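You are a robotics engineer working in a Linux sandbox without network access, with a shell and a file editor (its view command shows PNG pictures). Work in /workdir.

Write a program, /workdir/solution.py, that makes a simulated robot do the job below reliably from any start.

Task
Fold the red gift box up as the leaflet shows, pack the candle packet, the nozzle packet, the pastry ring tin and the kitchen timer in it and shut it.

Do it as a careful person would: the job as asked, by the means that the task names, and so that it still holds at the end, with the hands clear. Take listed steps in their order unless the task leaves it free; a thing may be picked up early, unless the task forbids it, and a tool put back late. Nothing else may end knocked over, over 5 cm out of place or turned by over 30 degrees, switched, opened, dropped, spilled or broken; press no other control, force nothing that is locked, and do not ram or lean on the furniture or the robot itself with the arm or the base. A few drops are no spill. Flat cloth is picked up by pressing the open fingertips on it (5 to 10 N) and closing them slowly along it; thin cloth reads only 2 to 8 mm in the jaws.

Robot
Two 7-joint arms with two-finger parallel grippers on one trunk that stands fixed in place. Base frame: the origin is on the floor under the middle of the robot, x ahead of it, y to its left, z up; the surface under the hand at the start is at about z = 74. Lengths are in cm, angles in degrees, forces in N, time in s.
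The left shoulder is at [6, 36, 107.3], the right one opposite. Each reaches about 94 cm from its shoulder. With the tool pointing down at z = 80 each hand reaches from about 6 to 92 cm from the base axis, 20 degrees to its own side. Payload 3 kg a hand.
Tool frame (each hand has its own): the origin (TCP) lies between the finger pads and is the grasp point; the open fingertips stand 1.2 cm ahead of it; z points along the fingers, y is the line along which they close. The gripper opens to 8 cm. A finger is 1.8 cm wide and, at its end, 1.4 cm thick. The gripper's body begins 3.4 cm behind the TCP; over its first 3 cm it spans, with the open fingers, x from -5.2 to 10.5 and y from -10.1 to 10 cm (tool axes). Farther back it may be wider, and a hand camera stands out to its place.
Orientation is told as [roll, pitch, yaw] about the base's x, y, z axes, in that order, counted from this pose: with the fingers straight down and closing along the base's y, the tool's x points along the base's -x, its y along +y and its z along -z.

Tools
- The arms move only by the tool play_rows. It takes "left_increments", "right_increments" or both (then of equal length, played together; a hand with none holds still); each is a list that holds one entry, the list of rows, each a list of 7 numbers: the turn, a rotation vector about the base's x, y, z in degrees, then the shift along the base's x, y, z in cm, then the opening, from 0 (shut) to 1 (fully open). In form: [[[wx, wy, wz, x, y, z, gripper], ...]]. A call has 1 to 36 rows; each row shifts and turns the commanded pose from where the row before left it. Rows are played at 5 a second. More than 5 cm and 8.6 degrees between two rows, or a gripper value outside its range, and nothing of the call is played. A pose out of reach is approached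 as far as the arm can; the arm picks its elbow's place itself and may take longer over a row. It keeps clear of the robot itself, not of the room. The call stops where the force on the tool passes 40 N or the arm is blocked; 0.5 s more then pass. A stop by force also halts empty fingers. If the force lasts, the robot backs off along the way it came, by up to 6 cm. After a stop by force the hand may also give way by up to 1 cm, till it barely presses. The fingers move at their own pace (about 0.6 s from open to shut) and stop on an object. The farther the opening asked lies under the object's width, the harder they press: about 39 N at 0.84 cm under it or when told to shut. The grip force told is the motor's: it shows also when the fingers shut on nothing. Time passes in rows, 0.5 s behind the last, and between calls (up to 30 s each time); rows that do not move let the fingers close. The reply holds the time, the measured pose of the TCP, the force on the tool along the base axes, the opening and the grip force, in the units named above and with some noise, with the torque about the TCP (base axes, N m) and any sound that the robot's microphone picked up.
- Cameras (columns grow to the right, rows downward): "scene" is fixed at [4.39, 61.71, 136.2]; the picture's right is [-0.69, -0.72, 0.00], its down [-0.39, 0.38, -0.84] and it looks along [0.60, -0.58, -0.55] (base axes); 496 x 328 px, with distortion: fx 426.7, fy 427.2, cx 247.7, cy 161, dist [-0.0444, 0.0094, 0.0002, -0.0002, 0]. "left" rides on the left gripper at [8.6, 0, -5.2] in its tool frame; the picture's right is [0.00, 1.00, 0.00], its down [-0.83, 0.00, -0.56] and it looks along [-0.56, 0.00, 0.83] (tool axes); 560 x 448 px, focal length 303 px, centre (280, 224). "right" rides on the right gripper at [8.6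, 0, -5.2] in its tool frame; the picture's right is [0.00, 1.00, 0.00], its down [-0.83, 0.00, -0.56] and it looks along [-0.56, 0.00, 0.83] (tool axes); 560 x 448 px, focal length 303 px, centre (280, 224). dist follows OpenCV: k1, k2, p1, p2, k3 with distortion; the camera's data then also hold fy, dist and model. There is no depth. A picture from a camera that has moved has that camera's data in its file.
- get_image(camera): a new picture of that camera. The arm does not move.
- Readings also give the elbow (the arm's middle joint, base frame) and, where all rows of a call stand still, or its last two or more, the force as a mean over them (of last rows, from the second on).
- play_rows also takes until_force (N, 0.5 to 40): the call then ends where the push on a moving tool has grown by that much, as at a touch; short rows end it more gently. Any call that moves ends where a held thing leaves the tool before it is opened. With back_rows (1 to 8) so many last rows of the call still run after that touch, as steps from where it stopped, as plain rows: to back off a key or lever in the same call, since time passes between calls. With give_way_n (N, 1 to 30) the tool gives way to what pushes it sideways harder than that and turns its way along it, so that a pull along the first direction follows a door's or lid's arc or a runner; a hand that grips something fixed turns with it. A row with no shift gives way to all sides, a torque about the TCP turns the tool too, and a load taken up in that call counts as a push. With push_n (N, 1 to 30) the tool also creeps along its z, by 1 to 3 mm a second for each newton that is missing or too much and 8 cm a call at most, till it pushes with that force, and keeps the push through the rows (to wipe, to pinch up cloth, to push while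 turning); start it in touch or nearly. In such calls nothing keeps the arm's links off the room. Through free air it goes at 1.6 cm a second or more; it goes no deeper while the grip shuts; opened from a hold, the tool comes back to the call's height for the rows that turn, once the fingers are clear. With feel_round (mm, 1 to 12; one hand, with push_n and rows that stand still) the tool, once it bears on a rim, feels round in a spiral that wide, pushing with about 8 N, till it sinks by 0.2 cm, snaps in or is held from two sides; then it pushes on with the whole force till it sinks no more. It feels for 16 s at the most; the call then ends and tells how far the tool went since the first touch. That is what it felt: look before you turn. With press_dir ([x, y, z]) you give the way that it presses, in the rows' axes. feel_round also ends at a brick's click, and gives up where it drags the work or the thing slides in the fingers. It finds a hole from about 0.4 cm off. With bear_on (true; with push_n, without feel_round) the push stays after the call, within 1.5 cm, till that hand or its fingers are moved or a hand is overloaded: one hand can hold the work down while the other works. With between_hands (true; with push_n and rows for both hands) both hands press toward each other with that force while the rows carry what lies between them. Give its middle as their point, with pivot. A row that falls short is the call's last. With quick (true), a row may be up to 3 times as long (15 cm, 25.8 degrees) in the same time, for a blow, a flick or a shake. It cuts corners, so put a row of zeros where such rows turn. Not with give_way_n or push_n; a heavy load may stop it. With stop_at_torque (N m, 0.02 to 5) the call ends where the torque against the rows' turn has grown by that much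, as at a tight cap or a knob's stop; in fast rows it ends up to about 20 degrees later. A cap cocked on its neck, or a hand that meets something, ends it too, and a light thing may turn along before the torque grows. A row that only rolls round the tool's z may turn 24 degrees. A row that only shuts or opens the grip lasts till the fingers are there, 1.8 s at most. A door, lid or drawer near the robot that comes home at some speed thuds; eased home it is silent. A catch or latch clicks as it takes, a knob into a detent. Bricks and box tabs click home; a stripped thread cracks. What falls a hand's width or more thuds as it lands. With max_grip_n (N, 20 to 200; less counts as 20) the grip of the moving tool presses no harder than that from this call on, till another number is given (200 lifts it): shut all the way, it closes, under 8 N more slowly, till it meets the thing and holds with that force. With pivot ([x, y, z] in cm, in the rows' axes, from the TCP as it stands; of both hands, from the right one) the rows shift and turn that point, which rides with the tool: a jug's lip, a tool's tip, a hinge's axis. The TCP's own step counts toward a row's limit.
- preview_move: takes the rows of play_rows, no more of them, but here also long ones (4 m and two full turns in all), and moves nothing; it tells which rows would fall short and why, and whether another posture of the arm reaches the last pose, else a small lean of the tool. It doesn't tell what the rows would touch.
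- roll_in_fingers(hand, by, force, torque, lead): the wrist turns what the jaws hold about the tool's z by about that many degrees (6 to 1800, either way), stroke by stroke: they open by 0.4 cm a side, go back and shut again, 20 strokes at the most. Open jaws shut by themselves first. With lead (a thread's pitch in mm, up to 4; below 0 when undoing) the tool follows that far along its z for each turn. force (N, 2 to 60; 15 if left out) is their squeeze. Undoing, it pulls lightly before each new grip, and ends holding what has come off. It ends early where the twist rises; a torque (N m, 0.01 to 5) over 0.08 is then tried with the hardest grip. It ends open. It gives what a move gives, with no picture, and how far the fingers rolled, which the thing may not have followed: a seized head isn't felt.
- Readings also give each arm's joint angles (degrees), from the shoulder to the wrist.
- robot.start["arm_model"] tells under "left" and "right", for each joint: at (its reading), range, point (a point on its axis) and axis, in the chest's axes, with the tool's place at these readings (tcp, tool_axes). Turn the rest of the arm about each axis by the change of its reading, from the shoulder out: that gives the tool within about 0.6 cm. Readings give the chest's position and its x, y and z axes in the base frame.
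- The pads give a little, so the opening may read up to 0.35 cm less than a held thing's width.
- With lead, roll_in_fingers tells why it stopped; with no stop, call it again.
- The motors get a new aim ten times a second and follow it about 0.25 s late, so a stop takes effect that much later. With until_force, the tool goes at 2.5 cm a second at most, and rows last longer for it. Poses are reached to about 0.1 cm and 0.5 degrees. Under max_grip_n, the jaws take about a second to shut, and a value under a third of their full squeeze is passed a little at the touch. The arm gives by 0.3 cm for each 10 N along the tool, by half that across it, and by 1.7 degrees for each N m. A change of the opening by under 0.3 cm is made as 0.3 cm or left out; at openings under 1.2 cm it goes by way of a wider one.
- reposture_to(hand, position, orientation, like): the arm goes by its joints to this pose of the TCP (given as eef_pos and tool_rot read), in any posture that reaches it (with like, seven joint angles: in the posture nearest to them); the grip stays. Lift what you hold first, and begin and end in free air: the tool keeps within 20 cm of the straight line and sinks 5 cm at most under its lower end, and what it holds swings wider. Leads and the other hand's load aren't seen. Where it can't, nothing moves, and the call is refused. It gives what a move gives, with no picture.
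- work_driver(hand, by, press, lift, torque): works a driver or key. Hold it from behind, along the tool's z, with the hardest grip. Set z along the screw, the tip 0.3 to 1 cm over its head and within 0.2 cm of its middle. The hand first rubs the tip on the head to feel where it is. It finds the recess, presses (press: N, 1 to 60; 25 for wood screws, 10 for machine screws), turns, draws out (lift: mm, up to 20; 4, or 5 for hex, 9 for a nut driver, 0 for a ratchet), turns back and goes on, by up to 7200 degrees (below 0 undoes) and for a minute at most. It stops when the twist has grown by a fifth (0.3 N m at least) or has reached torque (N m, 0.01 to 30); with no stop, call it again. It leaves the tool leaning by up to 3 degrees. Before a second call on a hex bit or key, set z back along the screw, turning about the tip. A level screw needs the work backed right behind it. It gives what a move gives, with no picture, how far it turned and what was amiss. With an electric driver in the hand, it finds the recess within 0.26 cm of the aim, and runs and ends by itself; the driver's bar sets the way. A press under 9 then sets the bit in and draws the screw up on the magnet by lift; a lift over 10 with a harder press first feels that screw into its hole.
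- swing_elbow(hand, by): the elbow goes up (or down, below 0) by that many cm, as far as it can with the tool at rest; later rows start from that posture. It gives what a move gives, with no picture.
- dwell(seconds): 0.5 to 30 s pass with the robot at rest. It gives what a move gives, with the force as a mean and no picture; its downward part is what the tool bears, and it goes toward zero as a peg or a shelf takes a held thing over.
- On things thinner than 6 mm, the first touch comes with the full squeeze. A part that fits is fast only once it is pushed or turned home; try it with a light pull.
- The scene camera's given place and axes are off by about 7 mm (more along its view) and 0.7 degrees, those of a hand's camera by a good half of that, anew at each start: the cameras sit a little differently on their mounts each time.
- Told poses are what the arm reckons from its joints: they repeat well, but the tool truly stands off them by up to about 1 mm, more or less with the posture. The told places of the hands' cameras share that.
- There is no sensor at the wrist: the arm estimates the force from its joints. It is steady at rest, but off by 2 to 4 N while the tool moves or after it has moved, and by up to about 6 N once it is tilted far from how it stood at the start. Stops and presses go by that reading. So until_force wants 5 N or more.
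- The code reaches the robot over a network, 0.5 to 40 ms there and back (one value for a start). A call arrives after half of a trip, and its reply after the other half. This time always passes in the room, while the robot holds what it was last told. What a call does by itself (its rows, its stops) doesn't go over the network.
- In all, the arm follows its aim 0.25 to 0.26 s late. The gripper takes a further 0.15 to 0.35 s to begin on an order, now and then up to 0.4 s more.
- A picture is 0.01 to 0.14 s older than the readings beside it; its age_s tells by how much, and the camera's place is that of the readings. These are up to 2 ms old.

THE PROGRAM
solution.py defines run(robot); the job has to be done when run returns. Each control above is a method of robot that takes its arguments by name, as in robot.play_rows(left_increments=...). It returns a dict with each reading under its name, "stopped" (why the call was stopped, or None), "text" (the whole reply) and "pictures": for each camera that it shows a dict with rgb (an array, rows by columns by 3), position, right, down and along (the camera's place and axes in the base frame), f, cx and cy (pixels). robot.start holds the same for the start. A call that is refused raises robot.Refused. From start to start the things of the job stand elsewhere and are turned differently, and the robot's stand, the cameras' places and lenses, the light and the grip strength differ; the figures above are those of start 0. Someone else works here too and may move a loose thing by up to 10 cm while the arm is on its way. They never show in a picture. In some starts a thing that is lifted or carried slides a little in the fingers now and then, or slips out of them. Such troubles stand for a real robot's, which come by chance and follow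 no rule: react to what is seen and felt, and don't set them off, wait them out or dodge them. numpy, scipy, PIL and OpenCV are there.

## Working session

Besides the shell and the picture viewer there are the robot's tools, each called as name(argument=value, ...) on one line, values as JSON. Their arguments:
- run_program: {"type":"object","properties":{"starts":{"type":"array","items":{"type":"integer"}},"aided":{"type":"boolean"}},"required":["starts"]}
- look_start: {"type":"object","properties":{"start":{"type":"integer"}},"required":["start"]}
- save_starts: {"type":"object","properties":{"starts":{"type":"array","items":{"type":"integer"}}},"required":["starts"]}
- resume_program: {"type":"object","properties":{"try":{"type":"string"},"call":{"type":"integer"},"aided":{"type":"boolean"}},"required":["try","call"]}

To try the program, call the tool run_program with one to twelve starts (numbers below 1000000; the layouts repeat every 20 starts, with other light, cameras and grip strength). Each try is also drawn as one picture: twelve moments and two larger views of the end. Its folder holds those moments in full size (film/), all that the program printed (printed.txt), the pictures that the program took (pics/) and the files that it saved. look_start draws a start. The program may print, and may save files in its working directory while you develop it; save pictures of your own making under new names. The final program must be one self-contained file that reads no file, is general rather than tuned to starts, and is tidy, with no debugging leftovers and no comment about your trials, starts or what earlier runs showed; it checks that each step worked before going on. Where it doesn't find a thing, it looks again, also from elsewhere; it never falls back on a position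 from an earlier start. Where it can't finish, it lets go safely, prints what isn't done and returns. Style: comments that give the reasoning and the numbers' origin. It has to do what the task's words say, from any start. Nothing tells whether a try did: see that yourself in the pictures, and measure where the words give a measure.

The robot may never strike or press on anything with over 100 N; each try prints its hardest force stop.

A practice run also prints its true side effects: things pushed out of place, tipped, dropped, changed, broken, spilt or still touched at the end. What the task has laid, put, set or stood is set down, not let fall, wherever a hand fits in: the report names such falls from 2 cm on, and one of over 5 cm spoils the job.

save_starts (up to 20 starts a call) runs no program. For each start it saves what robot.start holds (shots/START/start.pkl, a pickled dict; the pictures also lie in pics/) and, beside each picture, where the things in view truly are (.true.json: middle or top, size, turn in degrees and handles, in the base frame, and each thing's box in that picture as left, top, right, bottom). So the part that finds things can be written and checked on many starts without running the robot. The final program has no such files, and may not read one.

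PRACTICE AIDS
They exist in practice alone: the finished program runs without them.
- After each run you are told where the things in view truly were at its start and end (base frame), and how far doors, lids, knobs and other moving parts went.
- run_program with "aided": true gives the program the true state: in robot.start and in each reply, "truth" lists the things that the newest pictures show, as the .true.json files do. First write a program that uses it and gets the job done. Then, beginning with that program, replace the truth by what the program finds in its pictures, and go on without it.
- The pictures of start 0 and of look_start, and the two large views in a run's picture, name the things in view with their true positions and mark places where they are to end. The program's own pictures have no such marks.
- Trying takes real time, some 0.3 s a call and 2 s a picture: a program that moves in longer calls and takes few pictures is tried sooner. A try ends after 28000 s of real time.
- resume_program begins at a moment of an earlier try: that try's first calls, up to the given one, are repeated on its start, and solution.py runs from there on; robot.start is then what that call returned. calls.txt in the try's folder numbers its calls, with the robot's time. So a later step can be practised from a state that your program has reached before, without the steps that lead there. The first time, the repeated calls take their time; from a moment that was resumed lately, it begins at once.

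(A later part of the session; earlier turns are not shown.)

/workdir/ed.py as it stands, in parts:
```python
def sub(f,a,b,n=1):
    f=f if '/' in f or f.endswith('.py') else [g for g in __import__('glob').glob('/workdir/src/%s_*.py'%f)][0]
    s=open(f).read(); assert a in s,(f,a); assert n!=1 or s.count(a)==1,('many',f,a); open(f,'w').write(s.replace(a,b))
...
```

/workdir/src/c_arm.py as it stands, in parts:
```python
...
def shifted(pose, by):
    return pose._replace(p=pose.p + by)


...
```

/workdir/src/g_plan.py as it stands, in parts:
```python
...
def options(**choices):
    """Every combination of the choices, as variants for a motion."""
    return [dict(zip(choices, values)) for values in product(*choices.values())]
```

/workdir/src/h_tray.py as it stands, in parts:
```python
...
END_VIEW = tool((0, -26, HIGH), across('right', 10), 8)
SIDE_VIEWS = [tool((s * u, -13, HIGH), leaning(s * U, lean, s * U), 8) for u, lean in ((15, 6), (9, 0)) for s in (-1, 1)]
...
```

```bash
cd /workdir && cat src/h_tray.py src/i_lid.py
```

```text
# ---------------------------------------------------------------------------------------------
# Motions for the sides, the ears and the front wall
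# ---------------------------------------------------------------------------------------------
# A crease that is held bent for some seconds keeps about KEEP of what lay beyond its first
# SPRING degrees, so a panel that is to stand upright has to be bent to about 150 degrees.
KEEP, SPRING, SOAK = 0.6, 6, 5
SIDE = {'near': -1, 'far': 1}               # the sign of u
HIGH = 26                                   # height at which motions begin and end


def across(hand, lean=0):
    """Jaws along u, camera and body turned away from the other hand."""
    return leaning(SIGN[hand] * V, lean, SIGN[hand] * V)


def watch(job, right):
    """The left camera looks along the box; the right one from the lid's end or from a side."""
    job.enter(left=tool((0, 14, HIGH), across('left', 10), 8), right=right)


END_VIEW = tool((0, -26, HIGH), across('right', 10), 8)
SIDE_VIEWS = [tool((s * u, -13, HIGH), leaning(s * U, lean, s * U), 8) for u, lean in ((15, 6), (9, 0)) for s in (-1, 1)]


def close_up(job):
    """Both cameras low over the flat blank."""
    poses = {hand: tool((-3, v, 13), DOWN, 8) for hand, v in zip(HANDS, (11, -21))}
    job.enter(**{hand: at_height(pose, HIGH) for hand, pose in poses.items()})
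    job.together(**{hand: [pose] for hand, pose in poses.items()})


def begin(job, **poses):
    """Come down to these poses from above and from wider apart, and take a last look."""
    job.enter(**{hand: at_height(shifted(pose, 6 * SIGN[hand] * V), HIGH) for hand, pose in poses.items()})
    job.together(**{hand: [pose] for hand, pose in poses.items()})
    job.confirm(*poses)


def leave(job):
    job.together(**{hand: [at_height(job.aim(hand), max(HIGH, job.aim(hand).p[2]))] for hand in job.busy})


def let_go(job, hand):
    """A hand that bears on the card has to leave it by 2 cm in the first row."""
    job.approach(hand, shifted(job.aim(hand), 2 * UP))


def hold_down(job, hand, pose, force=24):
    """Pin the card with the hand in this pose, so that the other hand's push cannot shift it."""
    job.approach(hand, shifted(pose, 1.2 * UP))
    job.touch(hand, shifted(pose, -0.8 * UP), 6)
    job.bear_on(hand, pose, force)


class Edge(namedtuple('Edge', 'hinge out length upright')):
    """A panel as one hand works on it: a point under the hinge, the direction and the distance to
    the free edge, and the tool's axes.  Fingers are placed at `r` from the hinge and height `z`."""

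    def finger(self, r, z, tilt, opening, aside):
        R = turn(np.cross(UP, self.out), tilt) @ self.upright
        return tool(self.hinge + r * self.out + z * UP, R, opening, aside * self.out)

    def back(self, r, z, tilt=-1):
        """The back of the shut fingers, on the side that faces the hinge."""
        return self.finger(r, z, tilt, 0, -FINGER)

    def pad(self, r, z, tilt=0):
        """The pad of the outer finger of the open hand."""
        return self.finger(r, z, tilt, 8, 4)


def prise(job, hand, edge, bite):
    """Raise a flat panel by a few degrees, since no fingertip gets under the card as it lies.

    The fingers stand on the table and push `bite` cm into the edge, which loads the arm like a
    spring with about 10 N; friction then carries the edge up with them.
    """
    length = edge.length
    job.approach(hand, edge.back(length - 3, 8), edge.back(length - 3, 1.2))
    # The arm's height is only good to a millimetre, so it is taken from a touch on the card.
    card = job.touch(hand, edge.back(length - 3, -0.3), 5) - 0.3
    job.expect(abs(card - CARD) < 0.35, 'the card is not felt where it should lie')
    z = card - CARD - 0.12
    job.approach(hand, edge.back(length - 3, 1), edge.back(length + 0.55, 1), edge.back(length + 0.55, z + 0.4),
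                 step=1.5)
    job.go(hand, edge.back(length + 0.45, z), edge.back(length - bite, z), step=0.25)
    job.go(hand, *[edge.back(length * cos(a) - bite, z + 0.96 * length * sin(a))
                   for a in (1, 2, 4, 7, 10, 13, 16, 19, 22, 24)])
    job.wait(3)
    job.go(hand, edge.back(length - 0.4, 0.19 * length), edge.back(length + 0.2, 0.8),
           edge.back(length + 0.8, 0.7), edge.back(length + 0.8, 3), step=0.5)


def scoop(job, hand, edge, arc):
    """Catch the slightly raised edge with a finger pad and take it along (r, z, tilt) points."""
    length = edge.length
    job.approach(hand, *[edge.pad(length + 0.8, 3, 2.6)] * 3, edge.pad(length + 0.7, 0.2, 2.6), step=2)
    job.go(hand, edge.pad(length + 0.4, 0.2, 2.6), edge.pad(length - 0.45, 0.2, 2.6), step=0.25)
    job.go(hand, *[edge.pad(*point) for point in arc])
    job.wait(2)


def overbend(job, hand, edge, now, peak):
    """Push a half-raised panel over to `peak` degrees, hold it there and let it come back."""
    length, half = edge.length, CARD / 2

    def at(a):
        # Up to the vertical the pad pushes the edge; beyond, the finger's end pushes the face.
        if a <= 85:
            return edge.pad(length * cos(a) + half * sin(a), half + length * sin(a) - 0.9)
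        r = length - 0.85
        return edge.pad(r * cos(a) + half * sin(a), half + r * sin(a) - half * cos(a))

    now = np.clip(now, 15, 85)
    job.approach(hand, edge.pad(length + 0.7, 8), edge.pad(length + 0.7, length * sin(now) - 0.75))
    job.go(hand, at(now), step=0.5)
    job.go(hand, *map(at, np.arange(now, 90, 5.5)), *map(at, np.linspace(90, peak, 13)))
    job.wait(SOAK)
    job.go(hand, *map(at, np.linspace(peak, 70, 9)))
    job.go(hand, edge.pad(2.8, 6), edge.pad(2.8, 8), step=2)


def lift_side(job, side, worker, lean, bite):
    """One hand pins the base while the other lifts a side to about 55 degrees."""
    s, holder = SIDE[side], OTHER[worker]
    edge = Edge(vec(s * SIDE_U, 6 * SIGN[worker], 0), s * U, WALL, across(worker))
    # The gripper's body is 20 cm wide and lower than a wall, so it has to miss a side that stands.
    beside = job.box['far side' if side == 'near' else 'near side'] > 15
    pin = tool((2.9 * s * beside, 2.5 * SIGN[holder], CARD), across(holder, lean), 6 if beside else 8)
    begin(job, **{holder: shifted(pin, 12 * UP + 3 * SIGN[holder] * V), worker: edge.back(2, 14)})
    job.go(holder, shifted(pin, 6 * UP))
    hold_down(job, holder, pin)
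    prise(job, worker, edge, bite)
    scoop(job, worker, edge, [(WALL * cos(a) - np.interp(a, (25, 55), (0.5, 0.3)), WALL * sin(a) - 0.4, 2.6)
                              for a in (9, 12, 15, 18, 22, 26, 30, 35, 40, 45, 50, 55)])
    job.go(worker, edge.pad(3.9, 2.9), edge.pad(5.5, 2.6), edge.pad(5.5, 8), step=1)
    let_go(job, holder)
    leave(job)


def stand_side(job, side, worker, lean, peak):
    """The other hand pins the flat front or the lid, just clear of the ears that stick out along it.

    The push acts near that hand, so that it does not swing the blank round.
    """
    holder = OTHER[worker]
    edge = Edge(vec(SIDE[side] * SIDE_U, 5 * SIGN[holder], 0), SIDE[side] * U, WALL, across(worker))
    pin = tool((0, 16.2 * SIGN[holder], CARD), across(holder, lean), 8)
    begin(job, **{holder: shifted(pin, 12 * UP), worker: shifted(edge.pad(5.6, 14), 8 * SIGN[worker] * V)})
    hold_down(job, holder, pin)
    overbend(job, worker, edge, job.box[side + ' side'], peak)
    let_go(job, holder)
    leave(job)


def pin_by_palm(job, holder, lean, worker_pose, v=2.6):
    """With the sides up, the gripper's body bears on their top edges and steadies them too."""
    outward = SIGN[holder] * V
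    # The body begins 4.6 cm above the fingers' end and is 2.4 cm thick there.
    height = WALL + CARD / 2 - 4.6 * cos(lean) + 1.2 * sin(lean)
    palm = tool(v * outward + height * UP, across(holder, lean), 0)
    begin(job, **{holder: shifted(palm, 12 * UP + 4 * outward), OTHER[holder]: worker_pose})
    job.go(holder, shifted(palm, 6 * UP))
    hold_down(job, holder, palm, 22)


def fold_ears(job, worker, lean, tilt, peaks):
    """Shut fingers walk round each ear's hinge at the worker's end of the box."""
    f, R = SIGN[worker], across(worker, tilt)

    def at(s, a, z=3.5, gap=0.0):
        along, normal = vec(-s * sin(a), f * cos(a), 0), vec(s * cos(a), f * sin(a), 0)
        # The fingers' end is 2.8 by 1.86 cm; its leading corner meets the ear 3.9 cm from the hinge.
        corner = np.tanh(4 * normal) * (FINGER + 0.3, 0.93, 0)
        reach = np.abs(normal) @ (FINGER + 0.3, 0.93, 0)
        return tool(vec(s * SIDE_U, f * EAR_V, z) + (3.9 + corner @ along / 2) * along
                    + (CARD / 2 + reach + gap) * normal, R, 0)

    pin_by_palm(job, OTHER[worker], lean, tool((0, 14 * f, 14), R, 0), v=3.6)
    for side, peak in peaks.items():
        s = SIDE[side]
        job.approach(worker, at(s, -8, 8, 1.2), at(s, -8, gap=1.2))
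        job.go(worker, *[at(s, a) for a in np.linspace(-5, peak, 20)])
        job.wait(SOAK)
        job.go(worker, *[at(s, a) for a in np.linspace(peak, 70, 8)], at(s, 70, 5.5), at(s, 70, 8))
    let_go(job, OTHER[worker])
    leave(job)


def slide_box(job, place, hand, camera, lean):
    """Pinch the near side, which stands from the first fold on, and slide the box over the table."""
    R = leaning(SIGN[hand] * V, lean, camera * SIGN[hand] * V)
    grip = tool((-SIDE_U, 0, 2.9), R, 3.6)
    begin(job, **{hand: shifted(grip, 14 * UP)})
    job.approach(hand, shifted(grip, 4 * UP), shifted(grip, -0.15 * U))
    job.go(hand, grip)
    job.pinch(hand, (0.1, 0.7), 20)
    R_box, t_box = box_frame(job.box)
    R_new, t_new = box_frame(place)
    job.go(hand, moved(shifted(grip._replace(opening=0), 0.05 * UP), R_box.T @ R_new, R_box.T @ (t_new - t_box)),
           step=1.5)
    job.grip(hand, 3.2)
    job.rise(hand, HIGH)
    job.box.update({key: place[key] for key in POSE})


def lift_front(job, camera, lean, bite):
    """Lift the front's three panels by their free edge; they curl as they come up."""
    edge = Edge(WALL_V * V, V, FRONT_END - WALL_V, axes(-UP, camera * U))
    pin_by_palm(job, 'right', lean, edge.back(7, 12))
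    prise(job, 'left', edge, bite)
    scoop(job, 'left', edge, [(r * cos(a), r * sin(a) - 0.6, np.interp(a, (25, 60), (2.6, 20)))
                              for a in (7, 10, 13, 16, 20, 24, *range(28, 66, 4))
                              for r in [np.interp(a, (4, 20, 40, 70), (9.85, 9.6, 9.4, 9.3))]])
    job.go('left', edge.pad(5.85, 7, 20), edge.pad(8.85, 4.5, 10), edge.pad(10.6, 4.5), edge.pad(10.6, 9), step=1)
    let_go(job, 'right')
    leave(job)


def front_edge(box):
    """Where the front's free edge is, in the box's frame."""
    R, t = panel_frames(dict(box, x=0, y=0, yaw=0))['inner']
    return R @ (FRONT_END * V) + t - TABLE * UP


def close_front(job, camera, lean):
    """Stand the front wall, roll the inner wall over the ears and press its tabs home.

    The fingers work over one tab, 5 cm from the middle, where they miss the other hand's bracket.
    """
    edge = Edge(vec(5 * camera, WALL_V, 0), V, FRONT_END - WALL_V, axes(-UP, camera * U))

    def over_top(f, tilt=20):
        """On the inner wall, 4 cm from the standing wall's top and f degrees from the vertical."""
        return edge.back(-0.25 - 4 * sin(f) + 0.15 * cos(f), 5.2 + 4 * cos(f) + 0.15 * sin(f), tilt)

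    def jaws(inner, width, z, tilt=0, squeeze=0.0):
        pose = edge.finger(inner + width / 2 - WALL_V, z, tilt, width, 0)
        return pose._replace(opening=max(0, width - squeeze))

    under = min(3.6, front_edge(job.box)[2] - 0.9)
    pin_by_palm(job, 'right', lean, edge.back(10.6, 12, 20))
    job.approach('left', edge.back(10.6, under, 20), step=2)
    job.go('left', *[edge.back(r * cos(a), 0.15 + r * sin(a), 20) for a in range(int(under * 6.7), 106, 4)
                     for r in [np.interp(a, (24, 100), (9.0, 8.6))]], step=0.8)
    job.go('left', *[over_top(f) for f in range(40, 71, 6)])
    # The push is now downward, so the palm may leave; it would be in the opening fingers' way.
    palm = job.aim('right')
    job.approach('right', *[shifted(palm, vec(0, *by)) for by in ((-1, 2), (-3.2, 4.6), (-12, 6))], step=2.6)
    job.go('left', *map(over_top, np.linspace(70, 88, 6), np.linspace(20, 0, 6)))
    # The jaws open till the outer finger has passed the wall, then close the two walls together.
    job.go('left', *[jaws(5.3 - 0.6 * k, 4 * k, 5.5) for k in np.linspace(0, 1, 10)], max_grip_n=200)
    curl = []
    for f in range(96, 137, 5):
        r = np.interp(f, (90, 150), (2.8, 3.4))
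        inner = 7.48 - r * sin(f) + 0.15 * cos(f)
        curl.append(jaws(inner, np.interp(f, (96, 130), (8.7, 8.35)) - inner, 5.07 + r * cos(f) + 0.15 * sin(f)))
    job.go('left', *curl)
    # The tabs scrape over the base on their last 20 degrees.  That takes a pinch as low as the
    # gripper's body allows, with the inner finger the lower one.
    job.go('left', jaws(5, 3.5, 1.45, -5), step=0.3)
    job.go('left', *[jaws(8.5 - w, w, 1.4, -5, 0.9) for w in np.linspace(3.5, 1.2, 10)])
    job.grip('left', 0)
    job.sync('left')
    # With the jaws loose, the gripper's body presses the wall's top down and the tabs into the slots.
    job.approach('left', *[jaws(job.aim('left').p[1] - 1.2, 1.7, 1.0)] * 3)
    job.touch('left', shifted(job.aim('left'), -1.4 * UP), 22)
    job.go('left', shifted(job.aim('left'), 0.5 * UP))
    job.grip('left', 4)
    leave(job)


# ---------------------------------------------------------------------------------------------
# Motions for the back wall and the lid
# ---------------------------------------------------------------------------------------------
def lid_frame(back, lid):
    """The lid's hinge, the direction to its free end and the normal of its inner face."""
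    total = back + lid
    return (vec(0, -WALL_V - WALL * cos(back), CARD / 2 + WALL * sin(back)),
            vec(0, -cos(total), sin(total)), vec(0, sin(total), cos(total)))


def front_grip(camera, lean):
    """Jaws open round the top of the double front wall; the body leans away from the camera."""
    return Pose(vec(0, DOUBLE_V, 3.7), leaning(-camera * U, lean, camera * U), 4)


def take(job, hand, grip, widths):
    """Go in along the fingers and pinch a wall."""
    job.approach(hand, shifted(grip, -6 * grip.R[:, 2]), grip)
    job.pinch(hand, widths, 30)


def give_up(job, hand):
    job.grip(hand, 4)
    job.go(hand, shifted(job.aim(hand), -6 * job.aim(hand).R[:, 2]), step=2)


def roll_tray(job, hand, camera, lean):
    """Fold the back crease by rolling the tray onto its back wall; the lid stays on the table."""
    grip = front_grip(camera, lean)
    hinge = vec(0, -WALL_V, CARD / 2)

    def rolled(degrees):
        R = turn(U, degrees)
        return moved(grip._replace(opening=0), R, hinge - R @ hinge - 0.12 * UP)

    begin(job, **{hand: at_height(shifted(grip, -6 * grip.R[:, 2]), 17)})
    take(job, hand, grip, (0.6, 1.4))
    job.go(hand, *map(rolled, np.linspace(0, 91, 23)))
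    job.wait(SOAK)
    job.go(hand, *map(rolled, np.linspace(91, 0, 20)))
    give_up(job, hand)
    leave(job)


def twist_tab(job, name, camera, lean, holder_camera):
    """The left hand holds the tray while the right pinches a wing or the flap and turns it in.

    The fingers allow about 100 degrees before they meet the lid, of which some 55 stay.
    """
    hinge, along, normal = lid_frame(job.box['back'], job.box['lid'])
    if name == 'flap':
        hinge, out, toward = hinge + LID * along, along, -U
    else:
        out = SIDE[name.split()[0]] * U
        hinge, toward = hinge + WING_U * out + 11.8 * along, along

    def at(a, opening=0):
        radial = cos(a) * out + sin(a) * normal
        z = -cos(lean) * radial - sin(lean) * toward
        return Pose(hinge + 2.75 * radial, axes(z, camera * (sin(lean) * radial - cos(lean) * toward)), opening)

    hold, now = front_grip(holder_camera, 0), job.box[name]
    ready = shifted(at(now, 4), -6 * at(now).R[:, 2])
    begin(job, left=at_height(hold, 17), right=ready)
    take(job, 'left', hold, (0.6, 1.4))
    take(job, 'right', at(now, 4), (0.1, 0.7))
    job.go('right', *map(at, np.linspace(now, 102, 22)))
    job.wait(4)
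    job.go('right', *map(at, np.linspace(102, 52, 10)))
    give_up(job, 'right')
    give_up(job, 'left')
    leave(job)


def stand_wings(job, tilt, peaks):
    """The left hand pins the lid's root on the table while the right overbends the wings.

    Leaning by 30 degrees, the left gripper also keeps the tray from tipping up.  Its fingers stay
    within 3.2 cm of the middle, which the wings do not reach.
    """
    def root(a):
        return tool(vec(0, -WALL_V, CARD / 2) + turn(U, -a) @ (0, -6.9, 0.6), across('left', 30), 3.6)

    above = job.box['back'] + 20
    waiting = tool((0, -24, 24), across('right', tilt), 8)
    begin(job, left=at_height(root(above), 16), right=waiting)
    job.approach('left', root(above))
    job.go('left', *map(root, np.arange(above, 3, -4)))
    job.touch('left', shifted(root(0), -0.8 * UP), 8)
    job.bear_on('left', shifted(root(0), -0.45 * UP), 24)
    for side, peak in peaks.items():
        edge = Edge(vec(SIDE[side] * WING_U, -23.6, 0), SIDE[side] * U, WING, across('right', tilt))
        overbend(job, 'right', edge, job.box[side + ' wing'], peak)
    job.go('right', waiting)
    let_go(job, 'left')
    job.go('left', root(45), at_height(root(45), 14), step=1)
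    leave(job)


def lid_at(total):
    """The lid's frame as it is pushed over: the back wall rises first, till it meets the ears."""
    back = total if total < 60 else np.interp(total, (60, 75, 100, 114), (60, 71, 86, 90))
    return lid_frame(back, total - back)


def shut_lid(job):
    """The right hand raises the lid from behind and presses it down; the left tucks the flap in."""
    def finger(point, lean, opening=8, depth=1.0):
        """The right hand's front finger on a point: with its back (depth 1) or its pad (0)."""
        return tool(point, leaning(-V, lean, -U), opening, (opening / 2 + depth * FINGER) * V)

    def on_lid(total, distance, lean=28, opening=8, depth=1.0):
        hinge, along, normal = lid_at(total)
        return finger(hinge + distance * along - CARD / 2 * normal, lean, opening, depth)

    def lifting(total):
        if total > 60:
            return on_lid(total, LID - 1.5, 30, np.interp(total, (70, 110), (0, 8)))
        pose = on_lid(total, LID, 30, 0)    # the lid's end rides on the slanting finger
        return shifted(pose, np.interp(total, (34, 55), (0.7, 1.5)) * pose.R[:, 2])

    def on_ridge(total, lean=0):
        """Pressing straight down on the flap's hinge, so that the box does not slide."""
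        hinge, along, _ = lid_at(total)
        return finger(hinge + LID * along + CARD / 2 * UP, lean, depth=0.5)

    def backing(gape):
        """The front finger on the lid, `gape` degrees from shut, and the rear one behind the back wall."""
        reach = 8 * cos(28) - 0.2
        return finger((0, -WALL_V + reach, 5.23 + reach * np.tan(np.radians(gape))), 28, depth=0)

    def nudging(v, z):
        pose = tool((0, v, z), across('left', 35), 0)
        return shifted(pose, 0.9 * pose.R[:, 0])

    hold = tool((-SIDE_U, 3.5, 3.2), across('left', 35), 3)
    total = job.box['back'] + job.box['lid']
    behind = shifted(lifting(total), -5 * V)
    begin(job, left=shifted(hold, -14 * hold.R[:, 2]), right=at_height(behind, max(behind.p[2], 18)))
    take(job, 'left', hold, (0.1, 0.7))
    job.approach('right', behind, shifted(lifting(total), -V))
    job.go('right', *map(lifting, np.append(np.arange(total, 124, 4), 124)))
    job.go('right', on_lid(124, 14.5, 10), on_lid(124, 15.2, 0), on_ridge(124), step=0.7)
    give_up(job, 'left')
    job.go('left', nudging(20, 10))
    # The wings enter the tray on the way to 143 degrees.  Then the finger slides back along the
    # lid, slanting so that it does not drag the box, and clears the flap for the left hand.
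    job.go('right', *map(on_ridge, np.linspace(124, 143, 14)))
    job.go('right', *[on_ridge(143, lean) for lean in np.linspace(0, 29, 8)])
    job.go('right', on_lid(143, LID), on_lid(143, 8.9), step=0.5)
    job.go('right', *[on_lid(total, 8.9) for total in np.linspace(143, 152, 5)],
           *[on_lid(total, 7.5, depth=0) for total in np.linspace(152, 160, 5)], backing(18))
    job.approach('left', nudging(12, 8))
    job.go('left', nudging(10.5, 7.6), nudging(8.5, 6.9), nudging(6.8, 6.7), step=0.4)
    job.together(left=[nudging(6.95, 6.45)], right=[backing(12)], step=0.15)
    job.go('left', nudging(9, 6.8), nudging(12, 12), step=1)
    job.touch('right', backing(-1), 25)
    job.wait(SOAK)
    job.go('right', shifted(job.aim('right'), vec(0, -2, 5)), step=1)
    leave(job)
```

```bash
cd /workdir && cat src/j_pack.py src/k_steps.py src/z_dev.py; cat dev.sh build.sh ed.py
```

```text
# ---------------------------------------------------------------------------------------------
# Packing
# ---------------------------------------------------------------------------------------------
# Where each good is set down (u, v), and the v at which it ends.  The fingers need 2 cm before and
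# behind a good, so the front row is set down short and pushed forward.  All goods stay 1 cm off
# the sides and the front, where the lid's wings and flap go in.
BERTHS = {'kitchen timer': (-3.6, 1.2, 3.5), 'nozzle packet': (3.3, 1.7, 4.1),
          'candle packet': (-3.1, -3.35, -3.35), 'pastry ring tin': (3.7, -2.8, -2.8)}
GRIP_Z = 0.9                                # above a good's underside, the fingers miss the tray's rim


def vantage(job, place, height):
    """The left camera at a height over a place in the room, looking almost straight down."""
    R = leaning(U, 22, -U)
    return job.in_box(Pose(vec(*place[:2], TABLE + height) - R @ CAMERA, R, 8))


def hover(job, pose):
    job.enter(left=at_height(pose, max(20, pose.p[2])))
    job.go('left', pose)


def locate(job, name):
    """Measure a good from near by; where it is not at its last place, look over the table first."""
    middle = vec(job.box['x'], job.box['y'], TABLE)
    last = job.goods[name].p if name in job.goods else middle + 38 * V
    for spot in (None, last, middle, middle + 25 * V, middle + 45 * V - 10 * U, middle + 25 * V + 15 * U):
        if spot is not None:
            perform(job, hover, options(pose=[vantage(job, spot - back * U, 45) for back in (8, 16, 0)]))
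            view = job.view('left')
            found = {other: find_good([view], other) for other in GOODS}
            job.goods.update({other: seen for other, seen in found.items() if seen})
            if found[name] is None:
                continue
            last = found[name].p
        views = []
        perform(job, hover, options(pose=[vantage(job, last - 2 * U - 3.5 * V, 26)]))
        for side in (-3.5, 3.5):
            job.go('left', vantage(job, last - 2 * U + side * V, 26))
            views.append(job.view('left'))
        seen = find_good(views, name)
        if seen and seen.miss < 0.45 and np.linalg.norm((seen.p - last)[:2]) < 5:
            job.goods[name] = seen
            return seen
    raise Trouble(f'the {name} is not to be found')


def grips(job, name):
    """Ways to take a good, with those first that leave the fingers the most room."""
    good, seen = GOODS[name], job.goods[name]
    frames = panel_frames(job.box)
    things = [RIMS[panel][0] @ R.T + t for panel, (R, t) in frames.items()]
    for other in job.goods.keys() - {name}:
        rim = footprint(other, *job.goods[other][:2], 2)
        things += list(np.linspace(rim, np.roll(rim, 1, 0), 8))
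    things = np.vstack(things)
    things = things[things[:, 2] > seen.p[2] + GRIP_Z]
    choices = []
    for spin, slack in product((0, 180) if good.length > good.width else range(0, 360, 15), (2, 0.7)):
        R = seen.R @ turn(UP, spin) @ DOWN
        grip = tool(seen.p + GRIP_Z * seen.R[:, 2], R, good.width + slack)
        x, y = np.abs((things - grip.p) @ R[:, :2]).T
        # Distance of each thing from the fingers' section, 1.8 cm wide and 2 cm thick at that height.
        room = np.hypot(np.maximum(x - 0.9, 0), np.maximum(np.abs(y - grip.opening / 2 - 1) - 1, 0)).min()
        choices.append((min(room, 0.8) + slack / 10 - R[0, 0] / 10, job.in_box(grip)))
    return [grip for _, grip in sorted(choices, key=lambda choice: -choice[0])[:6]]


def carry(job, name, grip, camera):
    """Take a good and set it down at its berth.  It stays as low as the things below allow."""
    good, back = GOODS[name], -grip.R[:, 2]
    berth = tool((*BERTHS[name][:2], FLOOR + GRIP_Z), axes(-UP, camera * U), 0)
    job.enter(left=at_height(grip, 20))
    job.go('left', shifted(grip, 7 * back))
    job.confirm_good(name)
    job.approach('left', shifted(grip, 2.2 * back))
    job.expect(job.touch('left', grip, 8) < 0.5, f'the fingers do not get round the {name}')
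    job.pinch('left', (good.width - 0.6, good.width + 0.3), 20)
    shut = grip._replace(opening=0)
    way = [shifted(shut, 3 * UP)]
    distance = np.linalg.norm(grip.p[:2])
    if distance > 16:                       # the front wall's corner, a good and a finger make 16 cm
        way.append(berth._replace(p=way[0].p * (16 / distance, 16 / distance, 1)))
    over_wall = berth.p[2] + WALL + 0.8
    job.go('left', *way, at_height(way[-1], over_wall), at_height(berth, over_wall), shifted(berth, 2.8 * UP), step=2.5)
    job.sync('left')
    job.touch('left', shifted(berth, -0.4 * UP), 6)
    job.grip('left', job.width('left') + 0.7)
    job.rise('left', 16)


def push_forward(job, name, start, camera):
    """The back of the shut fingers pushes a good of the front row up to its place."""
    def behind(v, z):
        return tool((start[0], v - GOODS[name].width / 2, z), axes(-UP, camera * U), 0, FINGER * V)

    end = BERTHS[name][2]
    job.enter(left=behind(start[1] - 0.6, 19))
    job.approach('left', behind(start[1] - 0.6, 3))
    job.expect(job.touch('left', behind(start[1] - 0.6, 1.2), 8) < 0.5, f'there is no room behind the {name}')
    job.go('left', behind(end, 1.2), behind(end - 0.4, 1.2), behind(end - 0.4, 6), step=0.7)
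    job.rise('left', 16)


def pack(job, name):
    """Set a good down in the box, also if it slips on the way, and see that it lies at its berth."""
    u, v, end = BERTHS[name]
    set_down = False
    for _ in range(12):
        seen = locate(job, name)
        (at_u, at_v, z), R, _ = job.in_box(Pose(seen.p, seen.R, 0))
        askew = abs(wrap(heading(R[:, 0]), 180)) if GOODS[name].length > GOODS[name].width else 0
        in_lane = set_down and z < FLOOR + 0.3 and abs(at_u - u) < 0.6 and askew < 12 and v - 0.8 < at_v < end + 0.8
        if in_lane and at_v > end - 0.8:
            return
        try:
            if in_lane:
                perform(job, push_forward, options(name=[name], start=[(at_u, at_v)], camera=(-1, 1)))
            else:
                set_down = False
                perform(job, carry, options(name=[name], grip=grips(job, name), camera=(-1, 1)))
                set_down = True
                job.goods[name] = seen._replace(p=job.in_room(Pose(vec(u, v, FLOOR), DOWN, 0)).p)
        except Trouble as trouble:
            print(f'packing the {name}: {trouble}')
            job.sync('left')
            if job.aims['left'].opening == 0 and job.width('left') > 3:
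                job.touch('left', at_height(job.aim('left'), GRIP_Z + TIP), 6)
            back_off(job)
            inspect(job)
    raise Trouble(f'could not pack the {name}')


def pack_goods(job):
    """The box is slid to where it can be shut while it is still empty."""
    make_room(job, shut_lid)
    job.room.mind(3)
    for name in BERTHS:
        pack(job, name)
    job.room.mind(0)
    inspect(job)


# ---------------------------------------------------------------------------------------------
# The leaflet's steps, each checked in pictures before the next begins
# ---------------------------------------------------------------------------------------------
def overview(job, shift=0):
    """Both cameras look at the table from 50 cm above its front edge."""
    R = leaning(U, 12, -U)
    poses = {hand: Pose(vec(36, y + shift, TABLE + 50) - R @ CAMERA, R, 8) for hand, y in zip(HANDS, (12, -28))}
    job.together(step=4, **{hand: [job.in_box(pose)] for hand, pose in poses.items()})
    return {hand: job.view(hand) for hand in HANDS}


def survey(job):
    """Find the blank, the goods and the free part of the table, and calibrate the cameras."""
    for shift in (0, 15, -15):
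        far = overview(job, shift)
        views = list(far.values())
        box = find_blank(views)
        job.goods = {name: seen for name in GOODS for seen in [find_good([far['left']], name)] if seen}
        if box is None or len(job.goods) < 2:
            continue
        places = [seen.p for seen in job.goods.values()]
        job.box, job.room = box, Room(views, box, places)
        seen = {hand: [far[hand]] for hand in HANDS}
        for motion, variants in ((close_up, [{}]), (watch, options(right=[END_VIEW]))):
            with suppress(Trouble):
                perform(job, motion, variants)
                for hand in HANDS:
                    seen[hand].append(job.view(hand))
                leave(job)
        job.box, job.mounts, quality = calibrate(seen, box)
        if quality > 0.7:
            job.room = Room(views, job.box, places)
            return
        job.mounts = {hand: np.zeros(6) for hand in HANDS}
    raise Trouble('the blank and the goods are not to be found')


def inspect(job, expected=None):
    """Measure the box with both cameras; if it is not as it should be, from high up first."""
    expected = expected or {}
    lid_is_up = max(job.box['back'], expected.get('back', 0)) > 8
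    viewpoints = options(right=SIDE_VIEWS * lid_is_up + [END_VIEW, shifted(END_VIEW, 8 * V)])
    try:
        perform(job, watch, viewpoints)
        job.look(expected)
    except Trouble:
        everything = {**{name: job.box[name] for name in PANELS if name != 'base'}, **expected}
        job.box = fit_box(list(overview(job).values()), job.box, everything)[0]
        perform(job, watch, viewpoints)
        job.look({name: job.box[name] for name in everything})


def back_off(job):
    """Let go of whatever the hands hold and lift them clear."""
    for hand in HANDS:
        job.sync(hand)
        pose = job.aim(hand)
        if pose.p[2] < HIGH - 1:
            with suppress(Trouble):
                job.grip(hand, max(pose.opening, min(8, job.width(hand) + 1.5)))
                job.go(hand, shifted(job.aim(hand), 2 * UP - 2 * pose.R[:, 2]), step=4)
            with suppress(Trouble):
                job.rise(hand, HIGH)


def attempt(job, motion, variants, expected, may_slide=True):
    """Play a motion and measure what has come of it; returns whether it ran to its end."""
    try:
        if may_slide:
            make_room(job, motion, variants)
        perform(job, motion, variants)
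    except Trouble as trouble:
        print(f'{motion.__name__} broken off: {trouble}')
        back_off(job)
        inspect(job, {name: job.box[name] for name in expected})
        return False
    inspect(job, expected)
    return True


def tries(job, goal, reached, count=5):
    """Count attempts till the goal is reached; give up after `count` of them."""
    for number in range(count):
        if reached():
            return
        yield number
    job.expect(reached(), f'could not {goal}')


def peak_for(job, angle):
    """How far to bend a crease for it to rest at this angle; the fingers reach 166 degrees."""
    return min(angle / job.keep + SPRING, 166)


def fold_sides(job):
    """The near side comes first: once it stands, it is the handle by which the box is slid."""
    for side in SIDE:
        name, may_slide = side + ' side', side == 'far'
        either = dict(side=[side], lean=(22, 14), worker=HANDS)
        for number in tries(job, f'lift the {name}', lambda: job.box[name] > 15):
            attempt(job, lift_side, options(bite=[0.7 + 0.15 * number], **either), {name: 30}, may_slide)
        # A side that leans in would stop the inner wall, one that leans out is pulled upright by it.
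        # The first bend stays well short, and shows how much this card keeps.
        for number in tries(job, f'stand the {name}', lambda: job.box[name] > 83):
            target = 75 if side == 'near' and job.box[name] < 55 else 87
            peak = peak_for(job, target)
            # The table turns the ears out a little while the side lies bent over.
            expected = {name: target, side + ' front ear': -4, side + ' back ear': -4}
            if attempt(job, stand_side, options(peak=[peak], **either), expected, may_slide):
                job.keep = np.clip(job.box[name] / (peak - SPRING), 0.45, 0.8)


def fold_all_ears(job):
    """The front wall presses its ears the last degrees; short back ears would push the lid open."""
    for worker, end, target in (('right', 'back', 82), ('left', 'front', 77)):
        def short():
            return [side for side in ('far', 'near') if job.box[f'{side} {end} ear'] < target - 12]

        for number in tries(job, f'fold in the {end} ears', lambda: not short()):
            peaks = {side: peak_for(job, target + 4 * number) for side in short()}
            expected = {name: job.box[name] for name in ('near side', 'far side')}
            attempt(job, fold_ears, options(worker=[worker], peaks=[peaks], lean=(20, 26), tilt=(0, 10)),
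                    {**expected, **{f'{side} {end} ear': target for side in peaks}})


def fold_front(job):
    for number in tries(job, 'lift the front', lambda: front_edge(job.box)[2] > 2.5):
        attempt(job, lift_front, options(bite=[0.7 + 0.15 * number], lean=(20,), camera=(-1, 1)),
                {'front': 22, 'top': 10, 'inner': 5})
    shut = {'front': 89.5, 'top': 84, 'inner': 95, 'near side': 89, 'far side': 89,
            'near front ear': 90, 'far front ear': 90}
    for _ in tries(job, 'lock the front wall', lambda: job.box['front'] > 85 and job.box['inner'] > 80):
        attempt(job, close_front, options(lean=(20,), camera=(-1, 1)), shut)


def fold_back(job):
    for _ in tries(job, 'fold the back wall', lambda: job.box['back'] > 20):
        attempt(job, roll_tray, options(lean=(20, 35), camera=(-1, 1), hand=HANDS[::-1]), {'back': 34, 'lid': 0})


def fold_lid(job):
    for name, lean, camera in (('near wing', 64, 1), ('far wing', 64, -1), ('flap', 0, -1)):
        for _ in tries(job, f'turn in the {name}', lambda: job.box[name] > 35):
            attempt(job, twist_tab, options(name=[name], lean=[lean], camera=(camera, -camera), holder_camera=(-1, 1)),
                    {name: 55, 'back': job.box['back'], 'lid': job.box['lid']})

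    def short():
        return [side for side in ('far', 'near') if job.box[side + ' wing'] < 84]

    # Wings that lean out would land on the sides instead of going in between them.
    for number in tries(job, 'stand the wings', lambda: not short()):
        peaks = {side: peak_for(job, 91 + 4 * number) for side in short()}
        attempt(job, stand_wings, options(peaks=[peaks], tilt=(13, 20)),
                {'back': 15, 'lid': 0, **{side + ' wing': 91 for side in peaks}})


def shut_box(job):
    for _ in tries(job, 'shut the lid', lambda: job.box['back'] + job.box['lid'] > 176):
        attempt(job, shut_lid, [{}], {'back': 89, 'lid': 92, 'flap': 88})


STEPS = (('find the things', survey), ('fold up the sides', fold_sides), ('fold in the ears', fold_all_ears),
         ('fold and lock the front wall', fold_front), ('fold up the back wall', fold_back),
         ('fold the wings and the flap', fold_lid), ('pack the goods', pack_goods), ('shut the box', shut_box))


def run(robot):
    job = Job(robot)
    for number, (_, step) in enumerate(STEPS):
        try:
            step(job)
        except Trouble as trouble:
            back_off(job)
            print(f'Stopped: {trouble}.  Not done:', ', '.join(name for name, _ in STEPS[number:]))
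            return
    print('The box is folded, packed and shut.')


# ===== development only =====
import pickle, time, sys, os
np.set_printoptions(precision=2, suppress=True, linewidth=220)
NAMES = {'front': 'front wall', 'top': 'wall top', 'inner': 'inner wall', 'back': 'back wall', 'lid': 'lid', 'flap': 'lid flap',
         'near side': 'right side', 'far side': 'left side', 'near front ear': 'right front ear', 'far front ear': 'left front ear',
         'near back ear': 'right back ear', 'far back ear': 'left back ear', 'near wing': 'right lid wing', 'far wing': 'left lid wing'}
SHORT = {k: ''.join(w[0] for w in k.split()).upper() if ' ' in k else k[:2] for k in NAMES}
class Spy:
    def __init__(s, robot, n=0):
        s.r, s.n, s.T, s.start, s.Refused, s.pics, s.clock = robot, n, {}, robot.start, robot.Refused, [], 0; s.note(robot.start)
    def note(s, o):
        t = o.get('truth')
        if t:
            for x in (t.get('things', t) if isinstance(t, dict) else t): s.T[x['name'].replace('red gift box ', '')] = dict(x, n=s.n)
    def __getattr__(s, name):
        def call(**kw):
            o = getattr(s.r, name)(**kw); s.n += 1; s.note(o); s.clock = o.get('clock', s.clock)
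            extra = [l for l in o['text'].split('\n') if l and not l.startswith(('left_', 'right_', 'clock', 'chest', 'left joints', 'right joints')) and 'as much as' not in l and 'stops so far' not in l]
            if name == 'reposture_to':
                d = np.abs(np.array(o[kw['hand'] + '_joint angles']) - kw['like']).max()
                if d > 10: print('   #%d posture off by %.0f' % (s.n, d), np.round(kw['like']), o[kw['hand'] + '_joint angles'])
            elif name != 'get_image' and extra and not ('until_force' in kw and len(extra) == 1 and 'grown' in extra[0]) and not 'push_n' in kw: print('   #%d' % s.n, ' | '.join(extra)[:160])
            return o
        return call
    def true_box(s):
        b = s.T.get('red gift box')
        if not b: return None
        return dict({k: s.T[v]['now'] for k, v in NAMES.items() if v in s.T}, x=b['centre'][0], y=b['centre'][1], yaw=wrap(b['yaw'] - 180))
LOG = []
_View = View.__init__
def _vinit(s, picture, mount, robot_balls=()):
    s.args = (picture, mount, robot_balls); _View(s, picture, mount, robot_balls)
View.__init__ = _vinit
_fit_box = fit_box
def fit_box(views, box, expected):
    t0 = time.process_time(); new, q = _fit_box(views, box, expected); T = SPY.true_box()
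    LOG.append(dict(n=SPY.n, views=[v.args for v in views], box=dict(box), expected=dict(expected), truth=T, fit=dict(new), q=q))
    who = sys._getframe(2).f_code.co_name
    s = '  #%d %s q%.2f' % (SPY.n, who, q)
    if T:
        s += ' err %s' % vec(*[new[k] - T[k] for k in POSE])
        s += ' ' + ' '.join('%s=%.1f/%.1f' % (SHORT[k], new[k], T[k]) for k in NAMES if k in T and (k in expected or abs(new[k] - T[k]) > 3))
    else:
        s += ' %s ' % vec(*[new[k] for k in POSE]) + ' '.join('%s=%.1f' % (SHORT[k], new[k]) for k in expected)
    if who != 'perform' and not (sys._getframe(1).f_code.co_name == 'confirm' and T and max(abs(new[k] - T[k]) for k in 'xy') < .4 and q > .4): print(s)
    return new, q
def save(job, tag):
    d = {k: v for k, v in job.__dict__.items() if k not in ('robot', 'reply', 'room', 'arms', 'aims', 'goods')}
    d['arms'] = {h: a.__dict__ for h, a in job.arms.items()}; d['aims'] = {h: tuple(p) for h, p in job.aims.items()}; d['goods'] = {k: tuple(v) for k, v in job.goods.items()}
    pickle.dump((d, {k: v for k, v in job.reply.items() if k != 'pictures'}, SPY.T, tag), open('state%d.pkl' % SPY.n, 'wb'))
    if job.room and not os.path.exists('room.pkl'): pickle.dump({k: (v.astype(np.float16) if isinstance(v, np.ndarray) else v) for k, v in job.room.__dict__.items()}, open('room.pkl', 'wb'))
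_attempt, _perform = attempt, perform
def attempt(job, motion, *a, **k):
    save(job, STEP[0]); return _attempt(job, motion, *a, **k)
_best = best_plan
def best_plan(job, motion, variants, places):
    p = _best(job, motion, variants, places)
    if motion not in (watch, hover) and (len(places) > 1 or sys._getframe(1).f_code.co_name == 'perform'):
        print('#%d t%.0f %s' % (SPY.n, SPY.clock, motion.__name__), 'PLACE' if len(places) > 1 else '', 'score %.1f' % p.score, p.place and vec(*[p.place[k] for k in POSE]).round(1),
              p.variant and ' '.join('%s=%s' % (k, {a: round(float(b)) for a, b in v.items()} if k == 'peaks' else round(float(v), 2) if isinstance(v, float) else v) for k, v in p.variant.items() if k not in ('place', 'seen', 'grip', 'start')))
    return p
GLOG = []
_find_good = find_good
def find_good(views, name):
    s = _find_good(views, name); T = SPY.T.get(name); who = sys._getframe(1).f_code.co_name
    GLOG.append(dict(n=SPY.n, name=name, views=[v.args for v in views], truth=T))
    if len(views) > 1 or who == 'confirm_good':
        print('  #%d %s %s' % (SPY.n, who[:7], name[:6]), 'NONE' if s is None else 'miss %.2f' % s.miss + (' err %s yaw %.0f tilt %.0f/%s' % (s.p + s.R[:, 2] * 1.05 - T['centre'], wrap(heading(s.R[:, 0]) - T['yaw'], 180) * ('packet' in name), np.degrees(np.arccos(s.R[2, 2])), T.get('tilt')) if T else '') + ' at %s' % JOB[0].in_box(Pose(s.p, s.R, 0)).p)
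    return s
_pack = pack
def pack(job, name):
    if name in SKIP: return
    save(job, STEP[0]); _pack(job, name)
_ear = ear_angle
def ear_angle(views, box, name):
    a = _ear(views, box, name); print('      ', SHORT[name], a); return a
STEP, JOB, SKIP = [0], [None], ()
RESUME, STOP = None, 99
def run(robot):
    global SPY
    import glob
    if RESUME:
        folder, n = RESUME; SPY = Spy(robot, n); find = lambda f: glob.glob('/workdir/runs/%s/**/%s' % (folder, f), recursive=True)[0]
        d, reply, SPY.T, first = pickle.load(open(find('state%d.pkl' % n), 'rb')); job = Job.__new__(Job); job.__dict__.update(d); job.robot, job.reply = SPY, reply
        for h in HANDS: a = Arm.__new__(Arm); a.__dict__.update(d['arms'][h]); job.arms[h] = a; job.aims[h] = Pose(*d['aims'][h])
        job.goods = {k: Sighting(*v) for k, v in d['goods'].items()}
        job.room = Room.__new__(Room); job.room.__dict__.update({k: (v.astype(float) if isinstance(v, np.ndarray) else v) for k, v in pickle.load(open(find('room.pkl'), 'rb')).items()})
    else:
        SPY = Spy(robot); job = Job(SPY); first = 0
    JOB[0] = job
    try:
        for STEP[0] in range(first, min(STOP, len(STEPS))):
            save(job, STEP[0]); print('== #%d' % SPY.n, STEPS[STEP[0]][0]); STEPS[STEP[0]][1](job)
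        save(job, STEP[0] + 1); print('== #%d END' % SPY.n, 'keep %.2f' % job.keep, 'clicks', job.clicks)
    except Trouble as trouble:
        back_off(job); print('FAILED', trouble)
    finally:
        for e in LOG + GLOG: e['views'] = [(dict(p, rgb=cv2.imencode('.png', p['rgb'])[1]), m, b) for p, m, b in e['views']]
        pickle.dump(LOG, open('looks.pkl', 'wb')); pickle.dump(GLOG, open('goods.pkl', 'wb'))
# dev.sh 'RESUME=("060_start9",12); STOP=3'
cat src/[a-k]_*.py src/z_dev.py > solution.py; echo "$1" >> solution.py; python -c "import ast;ast.parse(open('solution.py').read())"
# build.sh [extra files]: concatenates the parts into solution.py
cat src/[a-k]_*.py "$@" > solution.py
def sub(f,a,b,n=1):
    f=f if '/' in f or f.endswith('.py') else [g for g in __import__('glob').glob('/workdir/src/%s_*.py'%f)][0]
    s=open(f).read(); assert a in s,(f,a); assert n!=1 or s.count(a)==1,('many',f,a); open(f,'w').write(s.replace(a,b))
def between(f,a,b,new):
    f=f if '/' in f or f.endswith('.py') else [g for g in __import__('glob').glob('/workdir/src/%s_*.py'%f)][0]
    s=open(f).read(); i=s.index(a); j=s.index(b,i+1) if b else len(s); open(f,'w').write(s[:i]+new+s[j:])
```

```bash
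cd /workdir && sh dev.sh ''
```

```text
(no output)
```

run_program(starts=[9], aided=true)

```text
start 9: the program crashed; ended at 97 s after 66 calls; force stops 0; side effects: none; picture: runs/061_start9/film.png
truly, at the start (base frame, cm): red gift box middle [51.3, -20.3, 74.1], turned 175.0 degrees; candle packet middle [52.9, 28.6, 75.4], turned -85.0 degrees; red gift box inside top [51.3, -20.5, 74.3], turned 175.0 degrees; nozzle packet middle [46.8, 14.3, 75.4], turned -80.0 degrees; pastry ring tin middle [45.2, 27.7, 75.4], turned -173.0 degrees; kitchen timer middle [54.5, 15.2, 75.4], turned -173.0 degrees; white goods tray middle [50.0, 21.2, 74.6], turned -173.0 degrees; red gift box right side middle [41.2, -19.4, 74.1], turned to -0.0 degrees (shut 90.0, open 0.0); red gift box back wall middle [50.4, -30.9, 74.1], turned to -0.0 degrees (shut 90.0, open 0.0); red gift box left side middle [61.4, -21.2, 74.1], turned to -0.0 degrees (shut 90.0, open 0.0); red gift box front wall middle [52.2, -9.7, 74.1], turned to -0.0 degrees (shut 90.0, open 0.0); red gift box right back ear middle [40.3, -30.0, 74.1], turned to 0.0 degrees (shut 90.0, open 0.0); red gift box wall top middle [52.5, -6.9, 74.1], turned to -0.0 degrees (shut 90.0, open 0.0); red gift box right front ear middle [42.2, -8.7, 74.1], turned to -0.0 degrees (shut 90.0, open 0.0); red gift box left back ear middle [60.5, -31.7, 74.1], turned to 0.0 degrees (shut 90.0, open 0.0); red gift box left front ear middle [62.3, -10.5, 74.1], turned to -0.0 degrees (shut 90.0, open 0.0)
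truly, at the end (base frame, cm): red gift box middle [51.6, -20.4, 74.2], turned 174.0 degrees; candle packet middle [52.9, 28.6, 75.4], turned -85.0 degrees; red gift box inside top [51.6, -20.6, 74.3], turned 174.0 degrees; nozzle packet middle [46.8, 14.3, 75.4], turned -80.0 degrees; pastry ring tin middle [45.2, 27.7, 75.4], turned -173.0 degrees; kitchen timer middle [54.5, 15.2, 75.4], turned -173.0 degrees; red gift box right side middle [43.3, -19.6, 76.5], turned to 74.8 degrees (shut 90.0, open 0.0); red gift box right back ear middle [42.3, -30.1, 76.5], turned to 0.0 degrees (shut 90.0, open 0.0); red gift box lid middle [49.5, -41.0, 74.1], turned to 0.0 degrees (shut 90.0, open 0.0); red gift box back wall middle [50.5, -31.0, 74.2], turned to -0.0 degrees (shut 90.0, open 0.0); red gift box right lid wing middle [40.5, -40.5, 74.2], turned to 0.1 degrees (shut 90.0, open 0.0); red gift box left lid wing middle [58.5, -42.3, 74.2], turned to 0.1 degrees (shut 90.0, open 0.0); red gift box right front ear middle [44.4, -8.9, 76.5], turned to 0.0 degrees (shut 90.0, open 0.0); red gift box left back ear middle [60.6, -31.9, 74.2], turned to 0.0 degrees (shut 90.0, open 0.0); red gift box lid flap middle [48.6, -50.6, 74.2], turned to 0.0 degrees (shut 90.0, open 0.0); red gift box front wall middle [52.6, -9.8, 74.2], turned to 0.0 degrees (shut 90.0, open 0.0)
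truly, parts that move: red gift box right side turns from 90 (shut) to 0 (open) degrees: -0 at the start, -0 to 129.8 on the way, 74.8 at the end; red gift box back wall turns from 90 (shut) to 0 (open) degrees: -0 at the start, -0 to -0 on the way, -0 at the end; red gift box left side turns from 90 (shut) to 0 (open) degrees: -0 at the start, -0 to -0 on the way, 0 at the end; red gift box front wall turns from 90 (shut) to 0 (open) degrees: -0 at the start, -0 to -0 on the way, 0 at the end; red gift box right back ear turns from 90 (shut) to 0 (open) degrees: 0 at the start, 0 to 0 on the way, 0 at the end; red gift box wall top turns from 90 (shut) to 0 (open) degrees: -0 at the start, -0 to -0 on the way, -0 at the end; red gift box right front ear turns from 90 (shut) to 0 (open) degrees: -0 at the start, -0 to -0 on the way, 0 at the end; red gift box left back ear turns from 90 (shut) to 0 (open) degrees: 0 at the start, 0 to 0 on the way, 0 at the end
== #0 find the things
#3 t2 close_up  score 4.0 [ 51.1 -20.6  -4.3] {}
== #19 fold up the sides
#19 t19 lift_side  score 4.0 [ 51.3 -20.3  -4.9] bite=0.7 side=near lean=22 worker=left
  #49 inspect q1.00 err [-0.05  0.03 -0.51] NS=31.2/26.2
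#49 t68 stand_side  score 4.0 [ 51.5 -20.4  -5.5] peak=131.0 side=near lean=22 worker=left
Traceback (most recent call last):
  File "solution.py", line 1802, in run
    save(job, STEP[0]); print('== #%d' % SPY.n, STEPS[STEP[0]][0]); STEPS[STEP[0]][1](job)
                                                                    ~~~~~~~~~~~~~~~~~^^^^^
  File "solution.py", line 1640, in fold_sides
    if attempt(job, stand_side, options(peak=[peak], **either), expected, may_slide):
       ~~~~~~~^^^^^^^^^^^^^^^^^^^^^^^^^^^^^^^^^^^^^^^^^^^^^^^^^^^^^^^^^^^^^^^^^^^^^^
  File "solution.py", line 1763, in attempt
    save(job, STEP[0]); return _attempt(job, motion, *a, **k)
                               ~~~~~~~~^^^^^^^^^^^^^^^^^^^^^^
  File "solution.py", line 1608, in attempt
    inspect(job, expected)
    ~~~~~~~^^^^^^^^^^^^^^^
  File "solution.py", line 1573, in inspect
    viewpoints = options(right=SIDE_VIEWS * lid_is_up + [END_VIEW, shifted(END_VIEW, 8 * V)])
                               ~~~~~~~~~~~^~~~~~~~~~~
TypeError: can't multiply sequence by non-int of type 'numpy.bool'
```

```bash
cd /workdir && python - <<'E'
from ed import *
sub('k',"""    lid_is_up = max(job.box['back'], expected.get('back', 0)) > 8
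    viewpoints = options(right=SIDE_VIEWS * lid_is_up + [END_VIEW, shifted(END_VIEW, 8 * V)])
""","""    lid_is_up = max(job.box['back'], expected.get('back', 0)) > 8
    viewpoints = options(right=(SIDE_VIEWS if lid_is_up else []) + [END_VIEW, shifted(END_VIEW, 8 * V)])
""")
E
ls runs/061_start9/ runs/061_start9/*/ | head -40; sh dev.sh 'RESUME=("061_start9",49)'
```

```text
runs/061_start9/:
calls.txt
film
film.png
goods.pkl
looks.pkl
pics
printed.txt
room.pkl
solution.py
state0.pkl
state19.pkl
state49.pkl

runs/061_start9/film/:
00_0s.png
01_11s.png
02_17s.png
03_29s.png
04_39s.png
05_45s.png
06_57s.png
07_62s.png
08_74s.png
09_85s.png
10_91s.png
11_97s.png

runs/061_start9/pics/:
000_left.json
000_left.png
000_right.json
000_right.png
000_scene.json
000_scene.png
002_left.json
002_left.png
003_right.json
003_right.png
009_left.json
```

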